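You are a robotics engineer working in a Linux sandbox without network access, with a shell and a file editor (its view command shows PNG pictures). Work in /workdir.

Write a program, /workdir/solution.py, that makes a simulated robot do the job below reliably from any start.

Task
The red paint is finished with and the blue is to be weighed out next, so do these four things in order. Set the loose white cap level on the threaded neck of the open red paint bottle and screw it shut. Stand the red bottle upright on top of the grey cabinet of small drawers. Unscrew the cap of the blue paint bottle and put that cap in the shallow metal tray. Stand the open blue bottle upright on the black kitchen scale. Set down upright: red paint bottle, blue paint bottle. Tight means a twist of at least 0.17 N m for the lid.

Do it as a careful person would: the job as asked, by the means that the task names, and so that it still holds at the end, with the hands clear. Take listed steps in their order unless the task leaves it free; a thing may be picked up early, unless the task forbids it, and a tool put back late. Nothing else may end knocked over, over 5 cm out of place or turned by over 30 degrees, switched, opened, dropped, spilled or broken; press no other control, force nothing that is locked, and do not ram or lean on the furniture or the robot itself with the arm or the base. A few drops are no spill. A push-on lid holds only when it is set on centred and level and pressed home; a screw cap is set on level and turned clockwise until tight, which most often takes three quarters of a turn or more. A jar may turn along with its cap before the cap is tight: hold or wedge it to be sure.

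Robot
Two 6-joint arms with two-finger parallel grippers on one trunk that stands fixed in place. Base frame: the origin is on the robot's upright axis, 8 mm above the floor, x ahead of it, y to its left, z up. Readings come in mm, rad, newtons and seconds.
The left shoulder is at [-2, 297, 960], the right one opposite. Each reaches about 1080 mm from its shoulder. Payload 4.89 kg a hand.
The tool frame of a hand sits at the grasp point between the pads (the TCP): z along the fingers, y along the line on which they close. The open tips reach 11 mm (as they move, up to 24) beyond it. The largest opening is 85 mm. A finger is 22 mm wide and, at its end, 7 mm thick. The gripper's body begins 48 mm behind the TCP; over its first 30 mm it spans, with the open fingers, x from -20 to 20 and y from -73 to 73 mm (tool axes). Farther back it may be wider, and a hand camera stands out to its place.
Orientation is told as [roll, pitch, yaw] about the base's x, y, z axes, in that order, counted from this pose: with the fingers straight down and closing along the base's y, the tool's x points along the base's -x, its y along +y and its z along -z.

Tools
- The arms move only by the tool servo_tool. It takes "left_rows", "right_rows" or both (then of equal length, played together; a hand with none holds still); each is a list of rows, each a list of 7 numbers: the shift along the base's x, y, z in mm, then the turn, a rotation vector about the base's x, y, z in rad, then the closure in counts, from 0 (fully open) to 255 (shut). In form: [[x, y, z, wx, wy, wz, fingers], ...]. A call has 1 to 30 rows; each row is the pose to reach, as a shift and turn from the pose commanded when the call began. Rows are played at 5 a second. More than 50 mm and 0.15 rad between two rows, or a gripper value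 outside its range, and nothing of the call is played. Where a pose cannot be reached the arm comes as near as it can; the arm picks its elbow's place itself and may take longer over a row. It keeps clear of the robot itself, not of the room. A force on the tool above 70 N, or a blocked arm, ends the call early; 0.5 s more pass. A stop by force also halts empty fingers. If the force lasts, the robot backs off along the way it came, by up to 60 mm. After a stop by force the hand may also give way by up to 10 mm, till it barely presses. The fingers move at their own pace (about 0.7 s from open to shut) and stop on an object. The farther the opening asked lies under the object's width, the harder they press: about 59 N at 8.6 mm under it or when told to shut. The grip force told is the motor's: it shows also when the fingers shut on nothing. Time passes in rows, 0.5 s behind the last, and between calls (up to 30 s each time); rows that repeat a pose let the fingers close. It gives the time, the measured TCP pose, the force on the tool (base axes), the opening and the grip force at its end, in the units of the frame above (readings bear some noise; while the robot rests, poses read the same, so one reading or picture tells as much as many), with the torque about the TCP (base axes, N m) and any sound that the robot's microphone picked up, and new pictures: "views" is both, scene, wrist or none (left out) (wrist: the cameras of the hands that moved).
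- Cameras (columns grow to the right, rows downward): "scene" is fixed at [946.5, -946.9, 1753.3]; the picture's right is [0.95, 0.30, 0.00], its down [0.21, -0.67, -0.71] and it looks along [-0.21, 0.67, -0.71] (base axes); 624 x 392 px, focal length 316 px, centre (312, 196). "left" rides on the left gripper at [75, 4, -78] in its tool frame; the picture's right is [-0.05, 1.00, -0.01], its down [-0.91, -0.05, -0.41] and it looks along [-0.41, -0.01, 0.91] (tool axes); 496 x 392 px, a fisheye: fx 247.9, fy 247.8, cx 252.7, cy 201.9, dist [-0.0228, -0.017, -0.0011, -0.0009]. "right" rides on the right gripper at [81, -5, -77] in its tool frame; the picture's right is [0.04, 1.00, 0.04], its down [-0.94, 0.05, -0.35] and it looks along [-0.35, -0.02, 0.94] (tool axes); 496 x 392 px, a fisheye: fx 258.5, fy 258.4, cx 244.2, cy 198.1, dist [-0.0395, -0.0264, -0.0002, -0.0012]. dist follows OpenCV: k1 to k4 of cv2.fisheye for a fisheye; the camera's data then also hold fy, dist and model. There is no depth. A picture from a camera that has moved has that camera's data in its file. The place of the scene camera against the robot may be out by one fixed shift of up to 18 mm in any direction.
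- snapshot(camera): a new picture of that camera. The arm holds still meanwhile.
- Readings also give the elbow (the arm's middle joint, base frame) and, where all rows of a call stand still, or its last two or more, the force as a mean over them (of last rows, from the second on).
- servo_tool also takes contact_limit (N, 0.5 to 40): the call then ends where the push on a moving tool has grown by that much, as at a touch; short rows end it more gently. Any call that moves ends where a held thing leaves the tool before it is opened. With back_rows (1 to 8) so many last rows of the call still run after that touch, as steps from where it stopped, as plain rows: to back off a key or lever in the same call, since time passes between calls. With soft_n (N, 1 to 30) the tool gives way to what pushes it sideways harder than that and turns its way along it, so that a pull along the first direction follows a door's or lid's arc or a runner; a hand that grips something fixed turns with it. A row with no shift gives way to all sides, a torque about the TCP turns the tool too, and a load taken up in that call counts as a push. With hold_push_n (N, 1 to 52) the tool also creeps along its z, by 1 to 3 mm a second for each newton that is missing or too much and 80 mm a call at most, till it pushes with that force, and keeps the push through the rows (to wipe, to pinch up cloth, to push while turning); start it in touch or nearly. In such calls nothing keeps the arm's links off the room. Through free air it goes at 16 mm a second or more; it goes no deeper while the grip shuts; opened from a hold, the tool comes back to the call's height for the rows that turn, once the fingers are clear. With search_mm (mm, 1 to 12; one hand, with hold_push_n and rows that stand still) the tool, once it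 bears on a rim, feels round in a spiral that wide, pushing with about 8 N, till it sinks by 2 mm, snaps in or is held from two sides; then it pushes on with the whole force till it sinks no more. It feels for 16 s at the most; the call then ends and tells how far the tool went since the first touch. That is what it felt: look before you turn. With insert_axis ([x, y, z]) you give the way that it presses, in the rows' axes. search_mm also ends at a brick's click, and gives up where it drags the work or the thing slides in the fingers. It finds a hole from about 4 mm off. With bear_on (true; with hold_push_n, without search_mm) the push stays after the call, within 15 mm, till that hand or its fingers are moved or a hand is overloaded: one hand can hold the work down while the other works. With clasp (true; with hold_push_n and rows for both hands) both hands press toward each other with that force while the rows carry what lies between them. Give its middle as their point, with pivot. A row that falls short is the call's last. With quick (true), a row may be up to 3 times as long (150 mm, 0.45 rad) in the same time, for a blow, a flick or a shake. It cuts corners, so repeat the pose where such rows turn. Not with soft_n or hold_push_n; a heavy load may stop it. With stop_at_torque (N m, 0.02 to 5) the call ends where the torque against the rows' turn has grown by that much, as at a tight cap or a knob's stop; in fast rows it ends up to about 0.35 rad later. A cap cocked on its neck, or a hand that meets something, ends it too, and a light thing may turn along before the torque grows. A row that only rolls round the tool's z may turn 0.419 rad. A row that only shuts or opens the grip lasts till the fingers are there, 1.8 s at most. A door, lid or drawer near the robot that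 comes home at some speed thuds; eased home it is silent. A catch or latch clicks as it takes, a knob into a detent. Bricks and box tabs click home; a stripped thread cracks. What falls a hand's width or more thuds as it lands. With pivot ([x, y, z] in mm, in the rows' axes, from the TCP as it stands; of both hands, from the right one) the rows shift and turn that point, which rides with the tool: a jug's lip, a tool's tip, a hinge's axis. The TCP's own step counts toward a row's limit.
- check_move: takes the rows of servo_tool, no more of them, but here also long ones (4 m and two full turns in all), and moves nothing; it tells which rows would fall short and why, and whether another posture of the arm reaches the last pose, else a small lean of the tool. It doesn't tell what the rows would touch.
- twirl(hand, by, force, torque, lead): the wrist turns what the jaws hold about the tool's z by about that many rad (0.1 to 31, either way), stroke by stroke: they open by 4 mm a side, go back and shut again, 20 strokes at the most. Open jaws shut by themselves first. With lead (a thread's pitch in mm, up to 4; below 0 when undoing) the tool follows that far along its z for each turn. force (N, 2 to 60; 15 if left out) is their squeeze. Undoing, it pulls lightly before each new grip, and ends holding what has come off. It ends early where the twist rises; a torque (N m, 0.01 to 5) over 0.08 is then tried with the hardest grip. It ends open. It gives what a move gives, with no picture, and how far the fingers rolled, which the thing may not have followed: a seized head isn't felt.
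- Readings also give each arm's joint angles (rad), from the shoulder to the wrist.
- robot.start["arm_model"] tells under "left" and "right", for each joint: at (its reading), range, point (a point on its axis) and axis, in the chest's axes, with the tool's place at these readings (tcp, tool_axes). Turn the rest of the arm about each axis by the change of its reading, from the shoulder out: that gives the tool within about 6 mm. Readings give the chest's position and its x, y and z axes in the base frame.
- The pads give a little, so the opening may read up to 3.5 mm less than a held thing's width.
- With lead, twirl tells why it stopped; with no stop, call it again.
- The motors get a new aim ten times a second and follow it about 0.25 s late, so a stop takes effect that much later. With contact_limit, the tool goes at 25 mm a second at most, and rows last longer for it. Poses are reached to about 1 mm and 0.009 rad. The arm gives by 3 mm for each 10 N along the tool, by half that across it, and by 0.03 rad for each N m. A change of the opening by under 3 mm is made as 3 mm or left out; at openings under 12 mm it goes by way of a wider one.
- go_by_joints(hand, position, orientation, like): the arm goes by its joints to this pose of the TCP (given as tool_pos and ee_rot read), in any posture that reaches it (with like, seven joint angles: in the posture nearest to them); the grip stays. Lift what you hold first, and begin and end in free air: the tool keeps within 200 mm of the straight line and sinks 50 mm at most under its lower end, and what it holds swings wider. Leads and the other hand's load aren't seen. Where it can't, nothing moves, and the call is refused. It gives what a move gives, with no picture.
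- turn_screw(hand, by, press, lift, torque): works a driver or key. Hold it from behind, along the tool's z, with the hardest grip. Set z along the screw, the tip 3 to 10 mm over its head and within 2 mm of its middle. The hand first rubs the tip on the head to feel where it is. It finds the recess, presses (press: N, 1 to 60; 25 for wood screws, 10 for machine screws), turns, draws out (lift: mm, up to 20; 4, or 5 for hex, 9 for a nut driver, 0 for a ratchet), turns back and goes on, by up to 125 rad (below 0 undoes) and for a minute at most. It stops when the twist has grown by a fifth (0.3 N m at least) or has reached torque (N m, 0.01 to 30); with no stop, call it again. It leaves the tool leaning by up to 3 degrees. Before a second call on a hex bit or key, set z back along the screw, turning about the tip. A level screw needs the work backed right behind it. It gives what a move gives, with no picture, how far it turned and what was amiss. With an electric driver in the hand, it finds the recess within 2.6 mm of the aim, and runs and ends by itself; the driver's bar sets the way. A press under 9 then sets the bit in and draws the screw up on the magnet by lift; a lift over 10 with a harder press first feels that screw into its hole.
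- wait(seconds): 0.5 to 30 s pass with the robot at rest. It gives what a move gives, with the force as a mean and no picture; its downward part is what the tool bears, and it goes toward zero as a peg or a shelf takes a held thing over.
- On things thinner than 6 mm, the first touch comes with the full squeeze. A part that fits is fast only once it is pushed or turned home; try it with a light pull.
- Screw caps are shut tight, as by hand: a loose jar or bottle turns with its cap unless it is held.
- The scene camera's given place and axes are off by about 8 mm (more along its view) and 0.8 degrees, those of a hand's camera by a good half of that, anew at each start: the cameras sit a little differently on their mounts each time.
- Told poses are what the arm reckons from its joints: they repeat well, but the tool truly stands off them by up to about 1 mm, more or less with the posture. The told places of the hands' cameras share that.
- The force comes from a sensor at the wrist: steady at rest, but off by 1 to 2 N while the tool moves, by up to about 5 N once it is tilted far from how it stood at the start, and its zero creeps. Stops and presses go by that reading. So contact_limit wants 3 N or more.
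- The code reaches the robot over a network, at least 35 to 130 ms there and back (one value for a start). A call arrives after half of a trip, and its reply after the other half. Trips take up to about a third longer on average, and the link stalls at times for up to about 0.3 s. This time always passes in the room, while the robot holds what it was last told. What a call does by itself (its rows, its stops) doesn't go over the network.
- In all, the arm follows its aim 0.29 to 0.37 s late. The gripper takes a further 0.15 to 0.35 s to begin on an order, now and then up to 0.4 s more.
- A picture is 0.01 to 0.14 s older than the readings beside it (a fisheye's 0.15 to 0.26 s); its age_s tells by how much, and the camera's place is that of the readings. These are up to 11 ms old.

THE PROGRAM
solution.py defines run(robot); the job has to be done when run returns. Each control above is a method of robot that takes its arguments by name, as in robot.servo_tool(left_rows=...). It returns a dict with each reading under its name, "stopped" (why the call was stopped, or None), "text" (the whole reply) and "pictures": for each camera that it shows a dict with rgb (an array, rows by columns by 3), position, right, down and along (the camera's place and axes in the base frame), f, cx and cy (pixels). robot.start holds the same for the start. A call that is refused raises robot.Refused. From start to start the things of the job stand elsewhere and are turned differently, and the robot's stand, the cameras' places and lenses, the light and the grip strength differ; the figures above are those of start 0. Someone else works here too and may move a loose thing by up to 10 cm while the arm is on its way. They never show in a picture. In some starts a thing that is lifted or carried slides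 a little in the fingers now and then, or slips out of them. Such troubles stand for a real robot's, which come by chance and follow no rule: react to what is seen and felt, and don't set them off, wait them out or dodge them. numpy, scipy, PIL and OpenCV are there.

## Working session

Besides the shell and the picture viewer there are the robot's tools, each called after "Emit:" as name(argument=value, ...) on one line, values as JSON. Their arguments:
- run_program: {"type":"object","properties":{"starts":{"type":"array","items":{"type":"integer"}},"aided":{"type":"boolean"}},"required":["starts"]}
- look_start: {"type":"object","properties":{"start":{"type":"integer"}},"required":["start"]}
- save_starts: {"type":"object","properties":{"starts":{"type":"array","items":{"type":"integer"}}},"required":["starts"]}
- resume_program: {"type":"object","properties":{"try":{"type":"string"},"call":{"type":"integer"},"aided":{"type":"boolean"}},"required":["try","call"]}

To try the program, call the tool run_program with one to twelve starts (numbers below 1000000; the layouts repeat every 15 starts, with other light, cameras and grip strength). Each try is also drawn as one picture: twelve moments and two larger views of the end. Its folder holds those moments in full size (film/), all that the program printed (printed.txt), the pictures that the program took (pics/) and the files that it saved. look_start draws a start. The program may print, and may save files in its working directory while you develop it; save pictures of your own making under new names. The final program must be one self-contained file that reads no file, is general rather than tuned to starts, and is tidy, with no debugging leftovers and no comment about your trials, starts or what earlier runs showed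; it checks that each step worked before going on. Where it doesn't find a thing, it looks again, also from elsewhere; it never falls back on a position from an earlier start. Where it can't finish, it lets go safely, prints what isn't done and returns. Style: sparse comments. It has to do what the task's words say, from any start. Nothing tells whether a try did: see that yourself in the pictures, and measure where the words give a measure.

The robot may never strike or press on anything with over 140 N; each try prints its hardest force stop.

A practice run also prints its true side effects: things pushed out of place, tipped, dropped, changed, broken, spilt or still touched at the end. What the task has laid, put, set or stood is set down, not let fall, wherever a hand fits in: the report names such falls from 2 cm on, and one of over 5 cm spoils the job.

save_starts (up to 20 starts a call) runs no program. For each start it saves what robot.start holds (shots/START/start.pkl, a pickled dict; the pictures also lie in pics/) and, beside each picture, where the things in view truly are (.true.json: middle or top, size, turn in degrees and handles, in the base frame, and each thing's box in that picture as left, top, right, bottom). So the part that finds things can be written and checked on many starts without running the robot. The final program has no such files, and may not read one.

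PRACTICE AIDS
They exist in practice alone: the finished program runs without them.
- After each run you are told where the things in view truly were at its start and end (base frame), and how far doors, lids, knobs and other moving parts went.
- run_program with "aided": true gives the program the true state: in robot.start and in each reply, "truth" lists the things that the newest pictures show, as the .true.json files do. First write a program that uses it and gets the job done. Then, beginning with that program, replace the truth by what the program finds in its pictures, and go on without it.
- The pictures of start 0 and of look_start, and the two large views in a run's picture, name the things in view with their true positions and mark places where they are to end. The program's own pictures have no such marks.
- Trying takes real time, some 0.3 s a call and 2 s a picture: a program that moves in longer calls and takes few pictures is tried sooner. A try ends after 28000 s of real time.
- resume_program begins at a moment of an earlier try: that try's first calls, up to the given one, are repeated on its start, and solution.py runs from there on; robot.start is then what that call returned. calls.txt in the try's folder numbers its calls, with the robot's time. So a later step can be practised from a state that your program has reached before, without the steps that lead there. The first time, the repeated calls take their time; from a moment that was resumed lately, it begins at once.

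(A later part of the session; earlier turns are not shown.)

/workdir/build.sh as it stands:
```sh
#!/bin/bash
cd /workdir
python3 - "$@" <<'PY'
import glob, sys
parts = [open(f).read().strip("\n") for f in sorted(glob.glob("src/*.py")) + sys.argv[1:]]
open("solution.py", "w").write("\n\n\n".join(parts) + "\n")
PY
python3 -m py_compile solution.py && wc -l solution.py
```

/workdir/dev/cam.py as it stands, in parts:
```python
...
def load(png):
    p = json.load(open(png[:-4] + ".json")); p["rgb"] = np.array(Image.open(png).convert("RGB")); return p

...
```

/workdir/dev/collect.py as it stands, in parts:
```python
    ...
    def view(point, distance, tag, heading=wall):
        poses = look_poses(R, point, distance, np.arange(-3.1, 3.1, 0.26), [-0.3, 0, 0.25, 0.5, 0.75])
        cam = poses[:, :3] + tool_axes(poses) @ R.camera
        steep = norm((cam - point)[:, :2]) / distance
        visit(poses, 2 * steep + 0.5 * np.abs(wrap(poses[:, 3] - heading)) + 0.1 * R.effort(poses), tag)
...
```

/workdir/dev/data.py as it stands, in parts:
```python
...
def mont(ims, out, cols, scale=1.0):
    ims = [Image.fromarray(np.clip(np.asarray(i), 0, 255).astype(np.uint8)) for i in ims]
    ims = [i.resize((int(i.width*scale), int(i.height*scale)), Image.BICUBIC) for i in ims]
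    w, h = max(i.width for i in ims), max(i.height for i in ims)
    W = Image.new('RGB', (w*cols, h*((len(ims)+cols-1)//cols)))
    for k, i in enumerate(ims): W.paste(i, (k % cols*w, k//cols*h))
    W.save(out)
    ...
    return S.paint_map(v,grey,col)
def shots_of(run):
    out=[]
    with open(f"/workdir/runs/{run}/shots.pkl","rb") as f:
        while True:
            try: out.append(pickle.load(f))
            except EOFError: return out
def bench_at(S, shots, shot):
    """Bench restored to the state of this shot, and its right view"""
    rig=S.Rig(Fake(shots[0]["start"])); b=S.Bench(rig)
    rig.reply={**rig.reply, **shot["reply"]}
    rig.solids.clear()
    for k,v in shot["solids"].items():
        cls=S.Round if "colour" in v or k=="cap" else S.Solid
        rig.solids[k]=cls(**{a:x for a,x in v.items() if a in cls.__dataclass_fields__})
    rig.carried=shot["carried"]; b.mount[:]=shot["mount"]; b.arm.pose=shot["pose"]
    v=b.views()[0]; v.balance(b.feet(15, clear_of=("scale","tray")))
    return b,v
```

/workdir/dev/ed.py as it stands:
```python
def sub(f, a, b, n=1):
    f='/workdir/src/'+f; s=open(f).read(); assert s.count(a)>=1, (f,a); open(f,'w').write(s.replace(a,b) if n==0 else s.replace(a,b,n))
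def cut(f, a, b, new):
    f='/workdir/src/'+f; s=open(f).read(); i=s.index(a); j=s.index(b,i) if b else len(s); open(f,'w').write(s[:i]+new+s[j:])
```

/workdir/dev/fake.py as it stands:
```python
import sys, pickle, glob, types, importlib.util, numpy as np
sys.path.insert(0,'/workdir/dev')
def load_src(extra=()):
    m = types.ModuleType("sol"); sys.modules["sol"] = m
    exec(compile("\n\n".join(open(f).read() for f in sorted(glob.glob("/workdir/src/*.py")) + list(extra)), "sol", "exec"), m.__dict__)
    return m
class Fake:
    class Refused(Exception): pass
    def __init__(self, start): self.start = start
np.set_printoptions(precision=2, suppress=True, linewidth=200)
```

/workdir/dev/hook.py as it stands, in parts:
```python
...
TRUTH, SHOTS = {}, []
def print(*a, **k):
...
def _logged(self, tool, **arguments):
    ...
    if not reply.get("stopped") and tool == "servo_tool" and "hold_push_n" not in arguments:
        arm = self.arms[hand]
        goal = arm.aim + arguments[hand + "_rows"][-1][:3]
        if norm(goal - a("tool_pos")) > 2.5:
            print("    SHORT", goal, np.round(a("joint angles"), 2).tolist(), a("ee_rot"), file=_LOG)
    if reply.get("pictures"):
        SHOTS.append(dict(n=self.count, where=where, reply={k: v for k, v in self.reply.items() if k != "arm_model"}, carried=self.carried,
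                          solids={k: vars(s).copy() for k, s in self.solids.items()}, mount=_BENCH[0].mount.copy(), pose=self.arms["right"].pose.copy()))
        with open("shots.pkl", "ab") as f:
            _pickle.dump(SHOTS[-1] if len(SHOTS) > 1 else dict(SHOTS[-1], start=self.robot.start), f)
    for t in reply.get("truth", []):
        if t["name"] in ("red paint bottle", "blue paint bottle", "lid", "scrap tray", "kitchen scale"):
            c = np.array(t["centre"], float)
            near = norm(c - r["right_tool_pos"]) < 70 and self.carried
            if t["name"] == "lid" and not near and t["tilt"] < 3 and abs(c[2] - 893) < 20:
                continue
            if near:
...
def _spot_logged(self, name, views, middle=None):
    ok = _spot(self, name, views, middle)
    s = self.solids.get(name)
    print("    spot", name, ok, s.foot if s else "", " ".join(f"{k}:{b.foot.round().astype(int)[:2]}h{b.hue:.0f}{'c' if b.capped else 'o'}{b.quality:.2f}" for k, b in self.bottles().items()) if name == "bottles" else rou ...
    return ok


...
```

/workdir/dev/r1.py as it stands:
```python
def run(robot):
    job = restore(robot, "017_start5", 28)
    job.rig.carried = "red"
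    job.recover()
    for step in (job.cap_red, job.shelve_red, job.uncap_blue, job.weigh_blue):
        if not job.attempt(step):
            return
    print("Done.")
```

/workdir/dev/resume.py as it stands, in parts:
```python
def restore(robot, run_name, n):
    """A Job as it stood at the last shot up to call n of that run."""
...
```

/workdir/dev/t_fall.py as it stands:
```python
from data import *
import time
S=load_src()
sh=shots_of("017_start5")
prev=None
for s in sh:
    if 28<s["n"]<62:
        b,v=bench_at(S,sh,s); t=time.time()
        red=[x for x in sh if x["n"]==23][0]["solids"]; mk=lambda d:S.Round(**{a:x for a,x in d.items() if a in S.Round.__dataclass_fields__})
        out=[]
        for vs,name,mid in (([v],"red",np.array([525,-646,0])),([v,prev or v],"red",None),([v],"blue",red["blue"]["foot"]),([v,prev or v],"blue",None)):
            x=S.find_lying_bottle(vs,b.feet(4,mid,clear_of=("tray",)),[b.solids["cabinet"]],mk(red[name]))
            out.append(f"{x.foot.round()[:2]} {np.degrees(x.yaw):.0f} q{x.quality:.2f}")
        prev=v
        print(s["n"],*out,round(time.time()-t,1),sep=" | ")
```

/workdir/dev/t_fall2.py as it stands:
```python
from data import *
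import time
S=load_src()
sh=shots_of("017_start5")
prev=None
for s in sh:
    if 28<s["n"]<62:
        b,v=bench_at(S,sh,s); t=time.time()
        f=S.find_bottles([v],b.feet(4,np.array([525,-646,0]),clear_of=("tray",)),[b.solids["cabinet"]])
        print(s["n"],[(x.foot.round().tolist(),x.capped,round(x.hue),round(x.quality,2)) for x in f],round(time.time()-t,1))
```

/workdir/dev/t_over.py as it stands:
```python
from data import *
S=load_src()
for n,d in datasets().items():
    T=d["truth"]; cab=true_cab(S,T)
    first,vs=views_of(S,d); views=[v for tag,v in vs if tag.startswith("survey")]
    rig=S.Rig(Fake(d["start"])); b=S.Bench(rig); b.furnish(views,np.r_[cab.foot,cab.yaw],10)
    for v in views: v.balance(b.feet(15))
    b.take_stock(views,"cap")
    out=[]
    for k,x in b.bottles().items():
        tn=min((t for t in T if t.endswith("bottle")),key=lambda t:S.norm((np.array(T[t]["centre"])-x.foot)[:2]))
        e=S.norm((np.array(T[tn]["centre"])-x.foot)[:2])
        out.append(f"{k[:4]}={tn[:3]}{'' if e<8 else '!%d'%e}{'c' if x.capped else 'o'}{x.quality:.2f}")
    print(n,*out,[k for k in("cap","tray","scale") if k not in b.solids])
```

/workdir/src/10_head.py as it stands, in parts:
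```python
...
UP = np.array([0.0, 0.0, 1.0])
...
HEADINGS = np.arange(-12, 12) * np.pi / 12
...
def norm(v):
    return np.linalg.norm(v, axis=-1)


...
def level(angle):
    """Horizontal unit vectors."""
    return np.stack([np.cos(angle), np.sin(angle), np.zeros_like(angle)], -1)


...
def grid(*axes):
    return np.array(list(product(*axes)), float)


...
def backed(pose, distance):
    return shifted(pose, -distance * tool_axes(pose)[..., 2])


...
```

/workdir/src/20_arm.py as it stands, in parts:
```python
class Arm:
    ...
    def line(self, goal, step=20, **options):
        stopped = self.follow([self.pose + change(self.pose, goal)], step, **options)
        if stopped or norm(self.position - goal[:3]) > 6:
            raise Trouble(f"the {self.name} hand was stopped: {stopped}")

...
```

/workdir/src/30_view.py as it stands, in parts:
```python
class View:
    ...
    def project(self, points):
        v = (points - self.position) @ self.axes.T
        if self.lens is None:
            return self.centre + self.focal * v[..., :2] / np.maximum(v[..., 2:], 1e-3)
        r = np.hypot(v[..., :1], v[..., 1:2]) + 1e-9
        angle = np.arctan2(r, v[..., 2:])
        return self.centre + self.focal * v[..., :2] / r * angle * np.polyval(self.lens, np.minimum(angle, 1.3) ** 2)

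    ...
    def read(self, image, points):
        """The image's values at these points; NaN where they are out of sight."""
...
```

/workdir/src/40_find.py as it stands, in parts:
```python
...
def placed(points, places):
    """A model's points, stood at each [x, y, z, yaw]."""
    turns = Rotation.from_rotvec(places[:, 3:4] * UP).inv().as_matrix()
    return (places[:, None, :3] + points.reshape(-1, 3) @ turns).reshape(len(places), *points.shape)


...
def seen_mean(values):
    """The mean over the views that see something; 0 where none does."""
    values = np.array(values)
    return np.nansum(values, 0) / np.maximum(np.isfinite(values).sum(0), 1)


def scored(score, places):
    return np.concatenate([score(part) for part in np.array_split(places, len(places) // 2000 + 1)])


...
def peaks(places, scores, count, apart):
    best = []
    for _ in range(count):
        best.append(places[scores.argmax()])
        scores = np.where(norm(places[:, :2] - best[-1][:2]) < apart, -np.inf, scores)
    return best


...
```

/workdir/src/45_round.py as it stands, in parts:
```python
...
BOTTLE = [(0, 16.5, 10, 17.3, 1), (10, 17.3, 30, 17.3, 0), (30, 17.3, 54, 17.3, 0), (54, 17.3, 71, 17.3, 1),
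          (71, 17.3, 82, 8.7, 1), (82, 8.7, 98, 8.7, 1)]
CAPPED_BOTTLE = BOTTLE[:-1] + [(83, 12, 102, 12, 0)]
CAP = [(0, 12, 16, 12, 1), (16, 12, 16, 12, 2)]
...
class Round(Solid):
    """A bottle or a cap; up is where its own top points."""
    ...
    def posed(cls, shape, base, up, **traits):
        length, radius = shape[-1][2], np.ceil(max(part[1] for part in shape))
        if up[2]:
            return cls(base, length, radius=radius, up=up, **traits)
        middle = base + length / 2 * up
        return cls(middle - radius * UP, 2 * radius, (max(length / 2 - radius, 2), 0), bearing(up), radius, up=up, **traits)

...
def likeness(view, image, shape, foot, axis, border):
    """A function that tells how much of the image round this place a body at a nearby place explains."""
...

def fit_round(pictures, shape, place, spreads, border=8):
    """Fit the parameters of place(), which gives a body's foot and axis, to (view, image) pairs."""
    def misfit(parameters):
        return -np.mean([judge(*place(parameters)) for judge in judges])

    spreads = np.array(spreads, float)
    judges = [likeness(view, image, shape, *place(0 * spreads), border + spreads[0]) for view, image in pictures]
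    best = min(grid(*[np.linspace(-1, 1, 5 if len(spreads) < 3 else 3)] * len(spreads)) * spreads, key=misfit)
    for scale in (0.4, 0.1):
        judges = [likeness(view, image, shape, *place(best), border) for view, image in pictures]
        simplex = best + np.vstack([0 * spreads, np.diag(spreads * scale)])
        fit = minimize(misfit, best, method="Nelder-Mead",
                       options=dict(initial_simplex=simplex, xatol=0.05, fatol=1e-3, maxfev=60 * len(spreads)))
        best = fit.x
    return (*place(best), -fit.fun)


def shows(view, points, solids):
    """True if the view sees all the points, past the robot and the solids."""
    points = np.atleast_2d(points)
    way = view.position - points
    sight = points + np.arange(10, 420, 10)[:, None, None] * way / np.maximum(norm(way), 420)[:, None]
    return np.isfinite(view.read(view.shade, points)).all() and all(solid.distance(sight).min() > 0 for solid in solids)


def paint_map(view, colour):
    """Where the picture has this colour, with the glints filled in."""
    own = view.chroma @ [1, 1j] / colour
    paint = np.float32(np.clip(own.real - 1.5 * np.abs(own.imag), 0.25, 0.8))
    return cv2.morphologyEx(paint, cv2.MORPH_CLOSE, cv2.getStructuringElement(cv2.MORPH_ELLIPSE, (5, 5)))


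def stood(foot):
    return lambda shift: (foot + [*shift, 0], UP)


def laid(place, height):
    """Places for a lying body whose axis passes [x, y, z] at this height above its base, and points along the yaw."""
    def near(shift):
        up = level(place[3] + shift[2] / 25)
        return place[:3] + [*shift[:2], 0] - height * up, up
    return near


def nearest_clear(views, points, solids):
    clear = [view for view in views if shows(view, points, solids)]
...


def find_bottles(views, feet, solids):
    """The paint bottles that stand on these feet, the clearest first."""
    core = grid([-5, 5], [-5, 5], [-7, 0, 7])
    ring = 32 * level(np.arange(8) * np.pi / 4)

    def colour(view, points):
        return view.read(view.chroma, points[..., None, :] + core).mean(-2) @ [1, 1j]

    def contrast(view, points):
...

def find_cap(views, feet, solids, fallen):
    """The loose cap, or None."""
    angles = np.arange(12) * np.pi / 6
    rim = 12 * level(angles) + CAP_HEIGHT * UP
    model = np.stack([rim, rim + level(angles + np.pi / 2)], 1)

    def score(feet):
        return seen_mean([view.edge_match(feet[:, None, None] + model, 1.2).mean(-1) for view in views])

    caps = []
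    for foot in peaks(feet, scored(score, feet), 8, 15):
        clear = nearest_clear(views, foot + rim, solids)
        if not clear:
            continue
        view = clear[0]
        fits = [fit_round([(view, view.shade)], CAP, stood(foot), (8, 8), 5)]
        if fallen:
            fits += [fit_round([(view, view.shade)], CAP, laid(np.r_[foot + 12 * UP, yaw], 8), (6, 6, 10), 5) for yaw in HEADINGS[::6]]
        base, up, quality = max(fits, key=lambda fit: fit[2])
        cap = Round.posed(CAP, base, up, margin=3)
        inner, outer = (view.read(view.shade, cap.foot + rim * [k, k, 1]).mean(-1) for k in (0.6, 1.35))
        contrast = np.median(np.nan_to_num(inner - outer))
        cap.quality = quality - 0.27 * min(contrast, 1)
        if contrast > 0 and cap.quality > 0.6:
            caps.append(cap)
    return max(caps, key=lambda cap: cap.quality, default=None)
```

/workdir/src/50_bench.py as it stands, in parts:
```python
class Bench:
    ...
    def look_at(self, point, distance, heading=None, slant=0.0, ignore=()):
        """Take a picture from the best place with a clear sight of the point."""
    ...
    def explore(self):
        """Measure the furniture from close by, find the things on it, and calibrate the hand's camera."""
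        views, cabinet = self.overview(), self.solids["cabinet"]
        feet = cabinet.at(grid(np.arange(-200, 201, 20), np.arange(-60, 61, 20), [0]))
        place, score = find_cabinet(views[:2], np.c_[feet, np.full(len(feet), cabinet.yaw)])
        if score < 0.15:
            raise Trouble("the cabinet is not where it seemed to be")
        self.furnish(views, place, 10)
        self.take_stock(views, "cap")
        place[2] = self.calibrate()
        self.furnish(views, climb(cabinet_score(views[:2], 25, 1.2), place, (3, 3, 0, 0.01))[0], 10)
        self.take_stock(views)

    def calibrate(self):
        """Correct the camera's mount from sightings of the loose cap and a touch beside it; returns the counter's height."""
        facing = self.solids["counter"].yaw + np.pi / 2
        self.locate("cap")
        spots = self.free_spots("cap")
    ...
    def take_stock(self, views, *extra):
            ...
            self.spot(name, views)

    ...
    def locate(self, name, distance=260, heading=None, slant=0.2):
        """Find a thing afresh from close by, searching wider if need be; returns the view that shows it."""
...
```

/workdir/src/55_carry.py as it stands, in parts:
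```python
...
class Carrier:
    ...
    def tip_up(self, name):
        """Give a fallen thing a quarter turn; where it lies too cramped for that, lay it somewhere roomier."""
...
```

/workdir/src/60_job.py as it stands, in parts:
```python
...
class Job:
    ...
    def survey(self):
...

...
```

View /workdir/tmp/m.png

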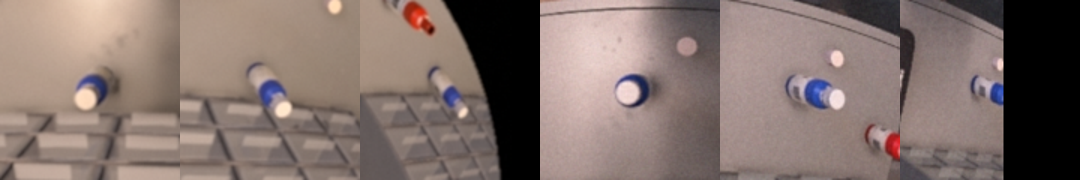

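```bash
cd /workdir/dev && python3 - <<'EOF'
from ed import *
cut('45_round.py','def fit_round(','def shows(','''def fit_round(view, image, shape, place, spreads, border=8):
    """Fit the parameters of place(), which gives a body's foot and axis, to the image."""
    def misfit(parameters):
        return -judge(*place(parameters))

    spreads = np.array(spreads, float)
    judge = likeness(view, image, shape, *place(0 * spreads), border + spreads[0])
    best = min(grid(*[np.linspace(-1, 1, 5 if len(spreads) < 3 else 3)] * len(spreads)) * spreads, key=misfit)
    for scale in (0.4, 0.1):
        judge = likeness(view, image, shape, *place(best), border)
        simplex = best + np.vstack([0 * spreads, np.diag(spreads * scale)])
        fit = minimize(misfit, best, method="Nelder-Mead",
                       options=dict(initial_simplex=simplex, xatol=0.05, fatol=1e-3, maxfev=60 * len(spreads)))
        best = fit.x
    return (*place(best), -fit.fun)


''')
cut('45_round.py','def find_bottles(','def find_cap(','''def fit_bottle(views, colour, capped, place, spreads):
    """Fit a bottle in each view; it loses in quality as far as the views disagree."""
    shape = CAPPED_BOTTLE if capped else BOTTLE
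    bases, ups, qualities = map(np.array, zip(*(fit_round(view, paint_map(view, colour), shape, place, spreads) for view in views)))
    quality = qualities.mean() - max(0, norm(np.ptp(bases, axis=0)) - 12) / 60
    return Round.posed(shape, bases.mean(0), ups.sum(0) / norm(ups.sum(0)), quality=quality, colour=colour, capped=capped)


def find_bottles(views, feet, solids):
    """The paint bottles that stand on these feet, the clearest first."""
    core = grid([-5, 5], [-5, 5], [-7, 0, 7])
    ring = 32 * level(np.arange(8) * np.pi / 4)

    def colour(view, points):
        return view.read(view.chroma, points[..., None, :] + core).mean(-2) @ [1, 1j]

    def contrast(view, points):
        inner = colour(view, points)
        outer = seen_mean(view.read(view.chroma, points + ring[:, None])) @ [1, 1j]
        return np.abs(inner) - np.maximum(0, np.real(outer * np.exp(-1j * np.angle(inner))))

    fits, points = [], feet + 62 * UP
    for point in peaks(points, seen_mean([contrast(view, points) for view in views]), 10, 30):
        clear = nearest_clear(views, point + core, solids)
        paint = max((colour(view, point) for view in clear), key=abs, default=0)
        if abs(paint) > 0.14:
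            fits += [(fit_bottle(clear, paint, capped, stood(point - 62 * UP), (10, 10)), clear[0].position) for capped in (False, True)]
    bottles = []
    for bottle, eye in sorted(fits, key=lambda fit: -fit[0].quality):
        sight = bottle.foot + 62 * UP - eye
        if bottle.quality > 0.72 and all(norm(np.cross(other.foot - bottle.foot, sight)) > 20 * norm(sight) for other in bottles):
            bottles.append(bottle)
    return bottles


def find_lying_bottle(views, feet, solids, known):
    """The best fit of a known bottle on its side; its quality tells whether to believe it."""
    maps = [paint_map(view, known.colour) for view in views]
    painted = [grid([-6, 0, 8], [-8, 8], [0]), grid([-60], [-8, 8], [0])]
    bare = [grid([-45, -33, -21], [-6, 6], [10]), grid([-60, 0, 25], [-26, 26], [0])]

    def paint(points):
        return seen_mean([view.read(image, points) for view, image in zip(views, maps)])

    def score(places):
        return sum(sign * paint(placed(part, places)).mean(-1) for sign, parts in ((1, painted), (-1, bare)) for part in parts)

    points = feet + 17.5 * UP
    points = points[np.argsort(-paint(points))[:400]]
    places = np.c_[np.repeat(points, len(HEADINGS), 0), np.tile(HEADINGS, len(points))]
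    fits = [replace(known, quality=0)]
    for place in peaks(places, scored(score, places), 3, 25):
        clear = nearest_clear(views, place[None, :3], solids)
        if clear:
            fits.append(fit_bottle(clear, known.colour, known.capped, laid(place, 64), (5, 5, 5)))
    return max(fits, key=lambda fit: fit.quality)


''')
sub('45_round.py','fit_round([(view, view.shade)], CAP','fit_round(view, view.shade, CAP',0)
EOF
time python3 t_over.py; python3 t_fall.py | cut -c1-130 | head -5; python3 t_fall2.py | sed 's/np.float64//g'
```

```text
0 red=redo0.98 bott=orac0.96 bott=sanc0.95 blue=bluc0.92 bott=san!65c0.89 bott=grec0.84 []
1 red=redo0.96 bott=orac0.95 blue=bluc0.91 bott=sanc0.91 bott=vio!8c0.86 bott=grec0.85 []
2 red=redo0.95 bott=orac0.95 blue=bluc0.94 bott=grec0.85 bott=san!72c0.84 []
3 red=redo0.94 bott=ora!11c0.91 blue=bluc0.90 bott=san!9c0.87 bott=san!81c0.78 bott=gre!14c0.77 []
4 red=redo0.96 bott=orac0.96 bott=sanc0.95 blue=bluc0.88 bott=san!65c0.85 bott=grec0.81 []
5 red=redo0.97 bott=orac0.95 bott=sanc0.91 blue=bluc0.91 bott=vioc0.86 bott=grec0.85 []
6 red=redo0.95 bott=orac0.94 bott=ora!87c0.94 blue=bluc0.93 bott=ora!159c0.85 bott=grec0.77 []
7 red=redo0.93 bott=ora!9c0.90 bott=san!8c0.89 blue=bluc0.86 bott=san!77c0.85 bott=gre!10c0.76 []
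8 bott=orac0.92 bott=sanc0.91 blue=bluc0.91 red=redo0.90 bott=san!79c0.88 bott=grec0.76 []
9 bott=sanc0.95 blue=bluc0.94 bott=orac0.93 red=redo0.93 bott=vioc0.85 bott=grec0.79 []
10 red=redo0.94 bott=orac0.93 bott=sanc0.92 blue=bluc0.89 bott=san!69c0.88 bott=grec0.87 []
11 bott=orac0.93 red=redo0.92 bott=sanc0.92 bott=san!88c0.84 blue=bluc0.84 bott=ora!118c0.74 []
13 red=redo0.95 bott=sanc0.95 bott=orac0.95 blue=bluc0.93 bott=san!84c0.92 bott=grec0.87 []
14 red=red!8o0.96 blue=bluc0.94 bott=ora!12c0.94 bott=san!11c0.94 bott=san!74c0.85 bott=gre!14c0.80 []
32 | [ 526. -646.] 50 q0.96 | [ 526. -646.] 50 q0.96 | [ 405. -629.] 92 q0.60 | [ 405. -629.] 92 q0.60 | 1.2
34 | [ 527. -645.] 49 q0.98 | [ 526. -645.] 49 q0.97 | [ 397. -613.] 62 q0.50 | [ 699. -288.] 176 q0.11 | 1.1
36 | [ 527. -643.] 49 q0.98 | [ 527. -644.] 49 q0.98 | [ 391. -550.] -25 q0.68 | [ 409. -552.] 75 q0.27 | 1.1
38 | [ 526. -645.] 48 q0.96 | [ 527. -644.] 49 q0.97 | [ 392. -611.] 91 q0.54 | [ 391. -565.] -51 q0.26 | 1.0
40 | [ 527. -645.] 48 q0.97 | [ 526. -645.] 48 q0.97 | [ 365. -638.] -133 q0.14 | [ 615. -777.] -92 q0.00 | 1.0
32 [([406.0, -599.0, 807.0], True, -137, (0.93))] 0.4
34 [([407.0, -598.0, 807.0], True, -136, (0.92))] 0.2
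36 [([406.0, -598.0, 807.0], True, -136, (0.94))] 0.5
38 [([407.0, -598.0, 807.0], True, -136, (0.92))] 0.4
40 [([407.0, -598.0, 807.0], True, -134, (0.82))] 0.3
42 [([406.0, -598.0, 807.0], True, -137, (0.92))] 0.3
44 [([406.0, -597.0, 807.0], True, -135, (0.88))] 0.2
46 [([406.0, -597.0, 807.0], True, -136, (0.91))] 0.4
48 [([406.0, -598.0, 807.0], True, -136, (0.96))] 0.6
50 [([405.0, -598.0, 807.0], True, -140, (0.79))] 0.2
53 [([405.0, -599.0, 807.0], True, -136, (0.91))] 0.3
55 [([406.0, -598.0, 807.0], True, -137, (0.9))] 0.3
57 [] 0.3
59 [([406.0, -598.0, 807.0], True, -138, (0.92))] 0.3
61 [([406.0, -599.0, 807.0], True, -136, (0.92))] 0.4
real	1m22.388s
user	1m25.612s
sys	0m0.264s
```

```bash
cd /workdir/dev && python3 - <<'EOF'
from ed import *
sub('50_bench.py','''        self.take_stock(views)

    def calibrate''','''        self.take_stock(views)
        for name in ("scale", "tray", "red", "blue"):
            if name not in self.solids:
                self.locate(name, 380)

    def calibrate''')
EOF
cd .. && ./build.sh dev/hook.py dev/resume.py dev/r1.py
```

```text
1646 solution.py
```

Emit:
resume_program(try="017_start5", call=28, aided=true)

```text
start 5: the program ran to its end; ended at 734 s after 207 calls; force stops 0; side effects: none; picture: runs/020_start5/film.png
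truly, at the start (base frame, mm): red paint bottle middle [527.0, -699.0, 855.0], turned 46.0 degrees; small parts cabinet top top [641.0, -420.0, 1106.0], turned -88.0 degrees; blue paint bottle middle [406.0, -598.0, 855.0], turned 92.0 degrees; scrap tray middle [469.0, -1117.0, 817.0], turned 73.0 degrees; kitchen scale pan top [421.0, -901.0, 824.0], turned 19.0 degrees; model brick middle [590.0, -383.0, 1040.0], turned 100.0 degrees; top second small parts cabinet drawer middle [634.0, -371.0, 1053.0], slid to 0.0 (shut 0.0, open 125.0); top third small parts cabinet drawer middle [638.0, -468.0, 1053.0], slid to 0.0 (shut 0.0, open 125.0); top left small parts cabinet drawer middle [631.0, -275.0, 1053.0], slid to 0.0 (shut 0.0, open 125.0); top right small parts cabinet drawer middle [641.0, -565.0, 1053.0], slid to 0.0 (shut 0.0, open 125.0); model brick middle [594.0, -480.0, 967.0], turned 79.0 degrees; second second small parts cabinet drawer middle [634.0, -371.0, 980.0], slid to 0.0 (shut 0.0, open 125.0); second third small parts cabinet drawer middle [638.0, -468.0, 980.0], slid to 0.0 (shut 0.0, open 125.0); lid middle [406.0, -598.0, 899.0], turned 92.0 degrees; second left small parts cabinet drawer middle [631.0, -275.0, 980.0], slid to -0.0 (shut 0.0, open 125.0); second right small parts cabinet drawer middle [641.0, -565.0, 980.0], slid to 0.0 (shut 0.0, open 125.0)
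truly, at the end (base frame, mm): red paint bottle middle [635.0, -424.0, 1155.0], turned 105.0 degrees; small parts cabinet top top [641.0, -420.0, 1106.0], turned -88.0 degrees; blue paint bottle middle [422.0, -900.0, 873.0], turned 63.0 degrees; scrap tray middle [469.0, -1117.0, 817.0], turned 73.0 degrees; kitchen scale pan top [421.0, -901.0, 824.0], turned 19.0 degrees; kitchen scale middle [427.0, -918.0, 815.0], turned 19.0 degrees; kitchen scale tare button middle [507.0, -981.0, 825.0], slid to -0.0 (shut 0.0, open 2.0); foam offcut middle [471.0, -1078.0, 815.0], turned 169.0 degrees; lid middle [451.0, -1111.0, 818.0], turned 1.0 degrees; foam offcut middle [482.0, -1122.0, 815.0], turned 120.0 degrees; foam offcut middle [448.0, -1152.0, 815.0], turned 69.0 degrees; lid middle [680.0, -937.0, 899.0], turned -120.0 degrees; lid middle [690.0, -1018.0, 899.0], turned -72.0 degrees; sand paint bottle middle [680.0, -937.0, 855.0], turned -120.0 degrees; lid middle [697.0, -871.0, 899.0], turned -56.0 degrees; orange paint bottle middle [690.0, -1018.0, 855.0], turned -72.0 degrees
truly, parts that move: top second small parts cabinet drawer slides from 0 (shut) to 125 (open) mm: 0 at the start, 0 to 0 on the way, 0 at the end; top third small parts cabinet drawer slides from 0 (shut) to 125 (open) mm: 0 at the start, 0 to 0 on the way, 0 at the end; top left small parts cabinet drawer slides from 0 (shut) to 125 (open) mm: 0 at the start, 0 to 0 on the way, 0 at the end; top right small parts cabinet drawer slides from 0 (shut) to 125 (open) mm: 0 at the start, 0 to 0 on the way, 0 at the end; second second small parts cabinet drawer slides from 0 (shut) to 125 (open) mm: 0 at the start, 0 to 0 on the way, 0 at the end; second third small parts cabinet drawer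 slides from 0 (shut) to 125 (open) mm: 0 at the start, 0 to 0 on the way, 0 at the end; second left small parts cabinet drawer slides from 0 (shut) to 125 (open) mm: -0 at the start, -0 to -0 on the way, -0 at the end; second right small parts cabinet drawer slides from 0 (shut) to 125 (open) mm: 0 at the start, 0 to 0 on the way, 0 at the end
cap_red: the load has slipped out of the fingers
cap_red: the load has slipped out of the fingers
Done.
```

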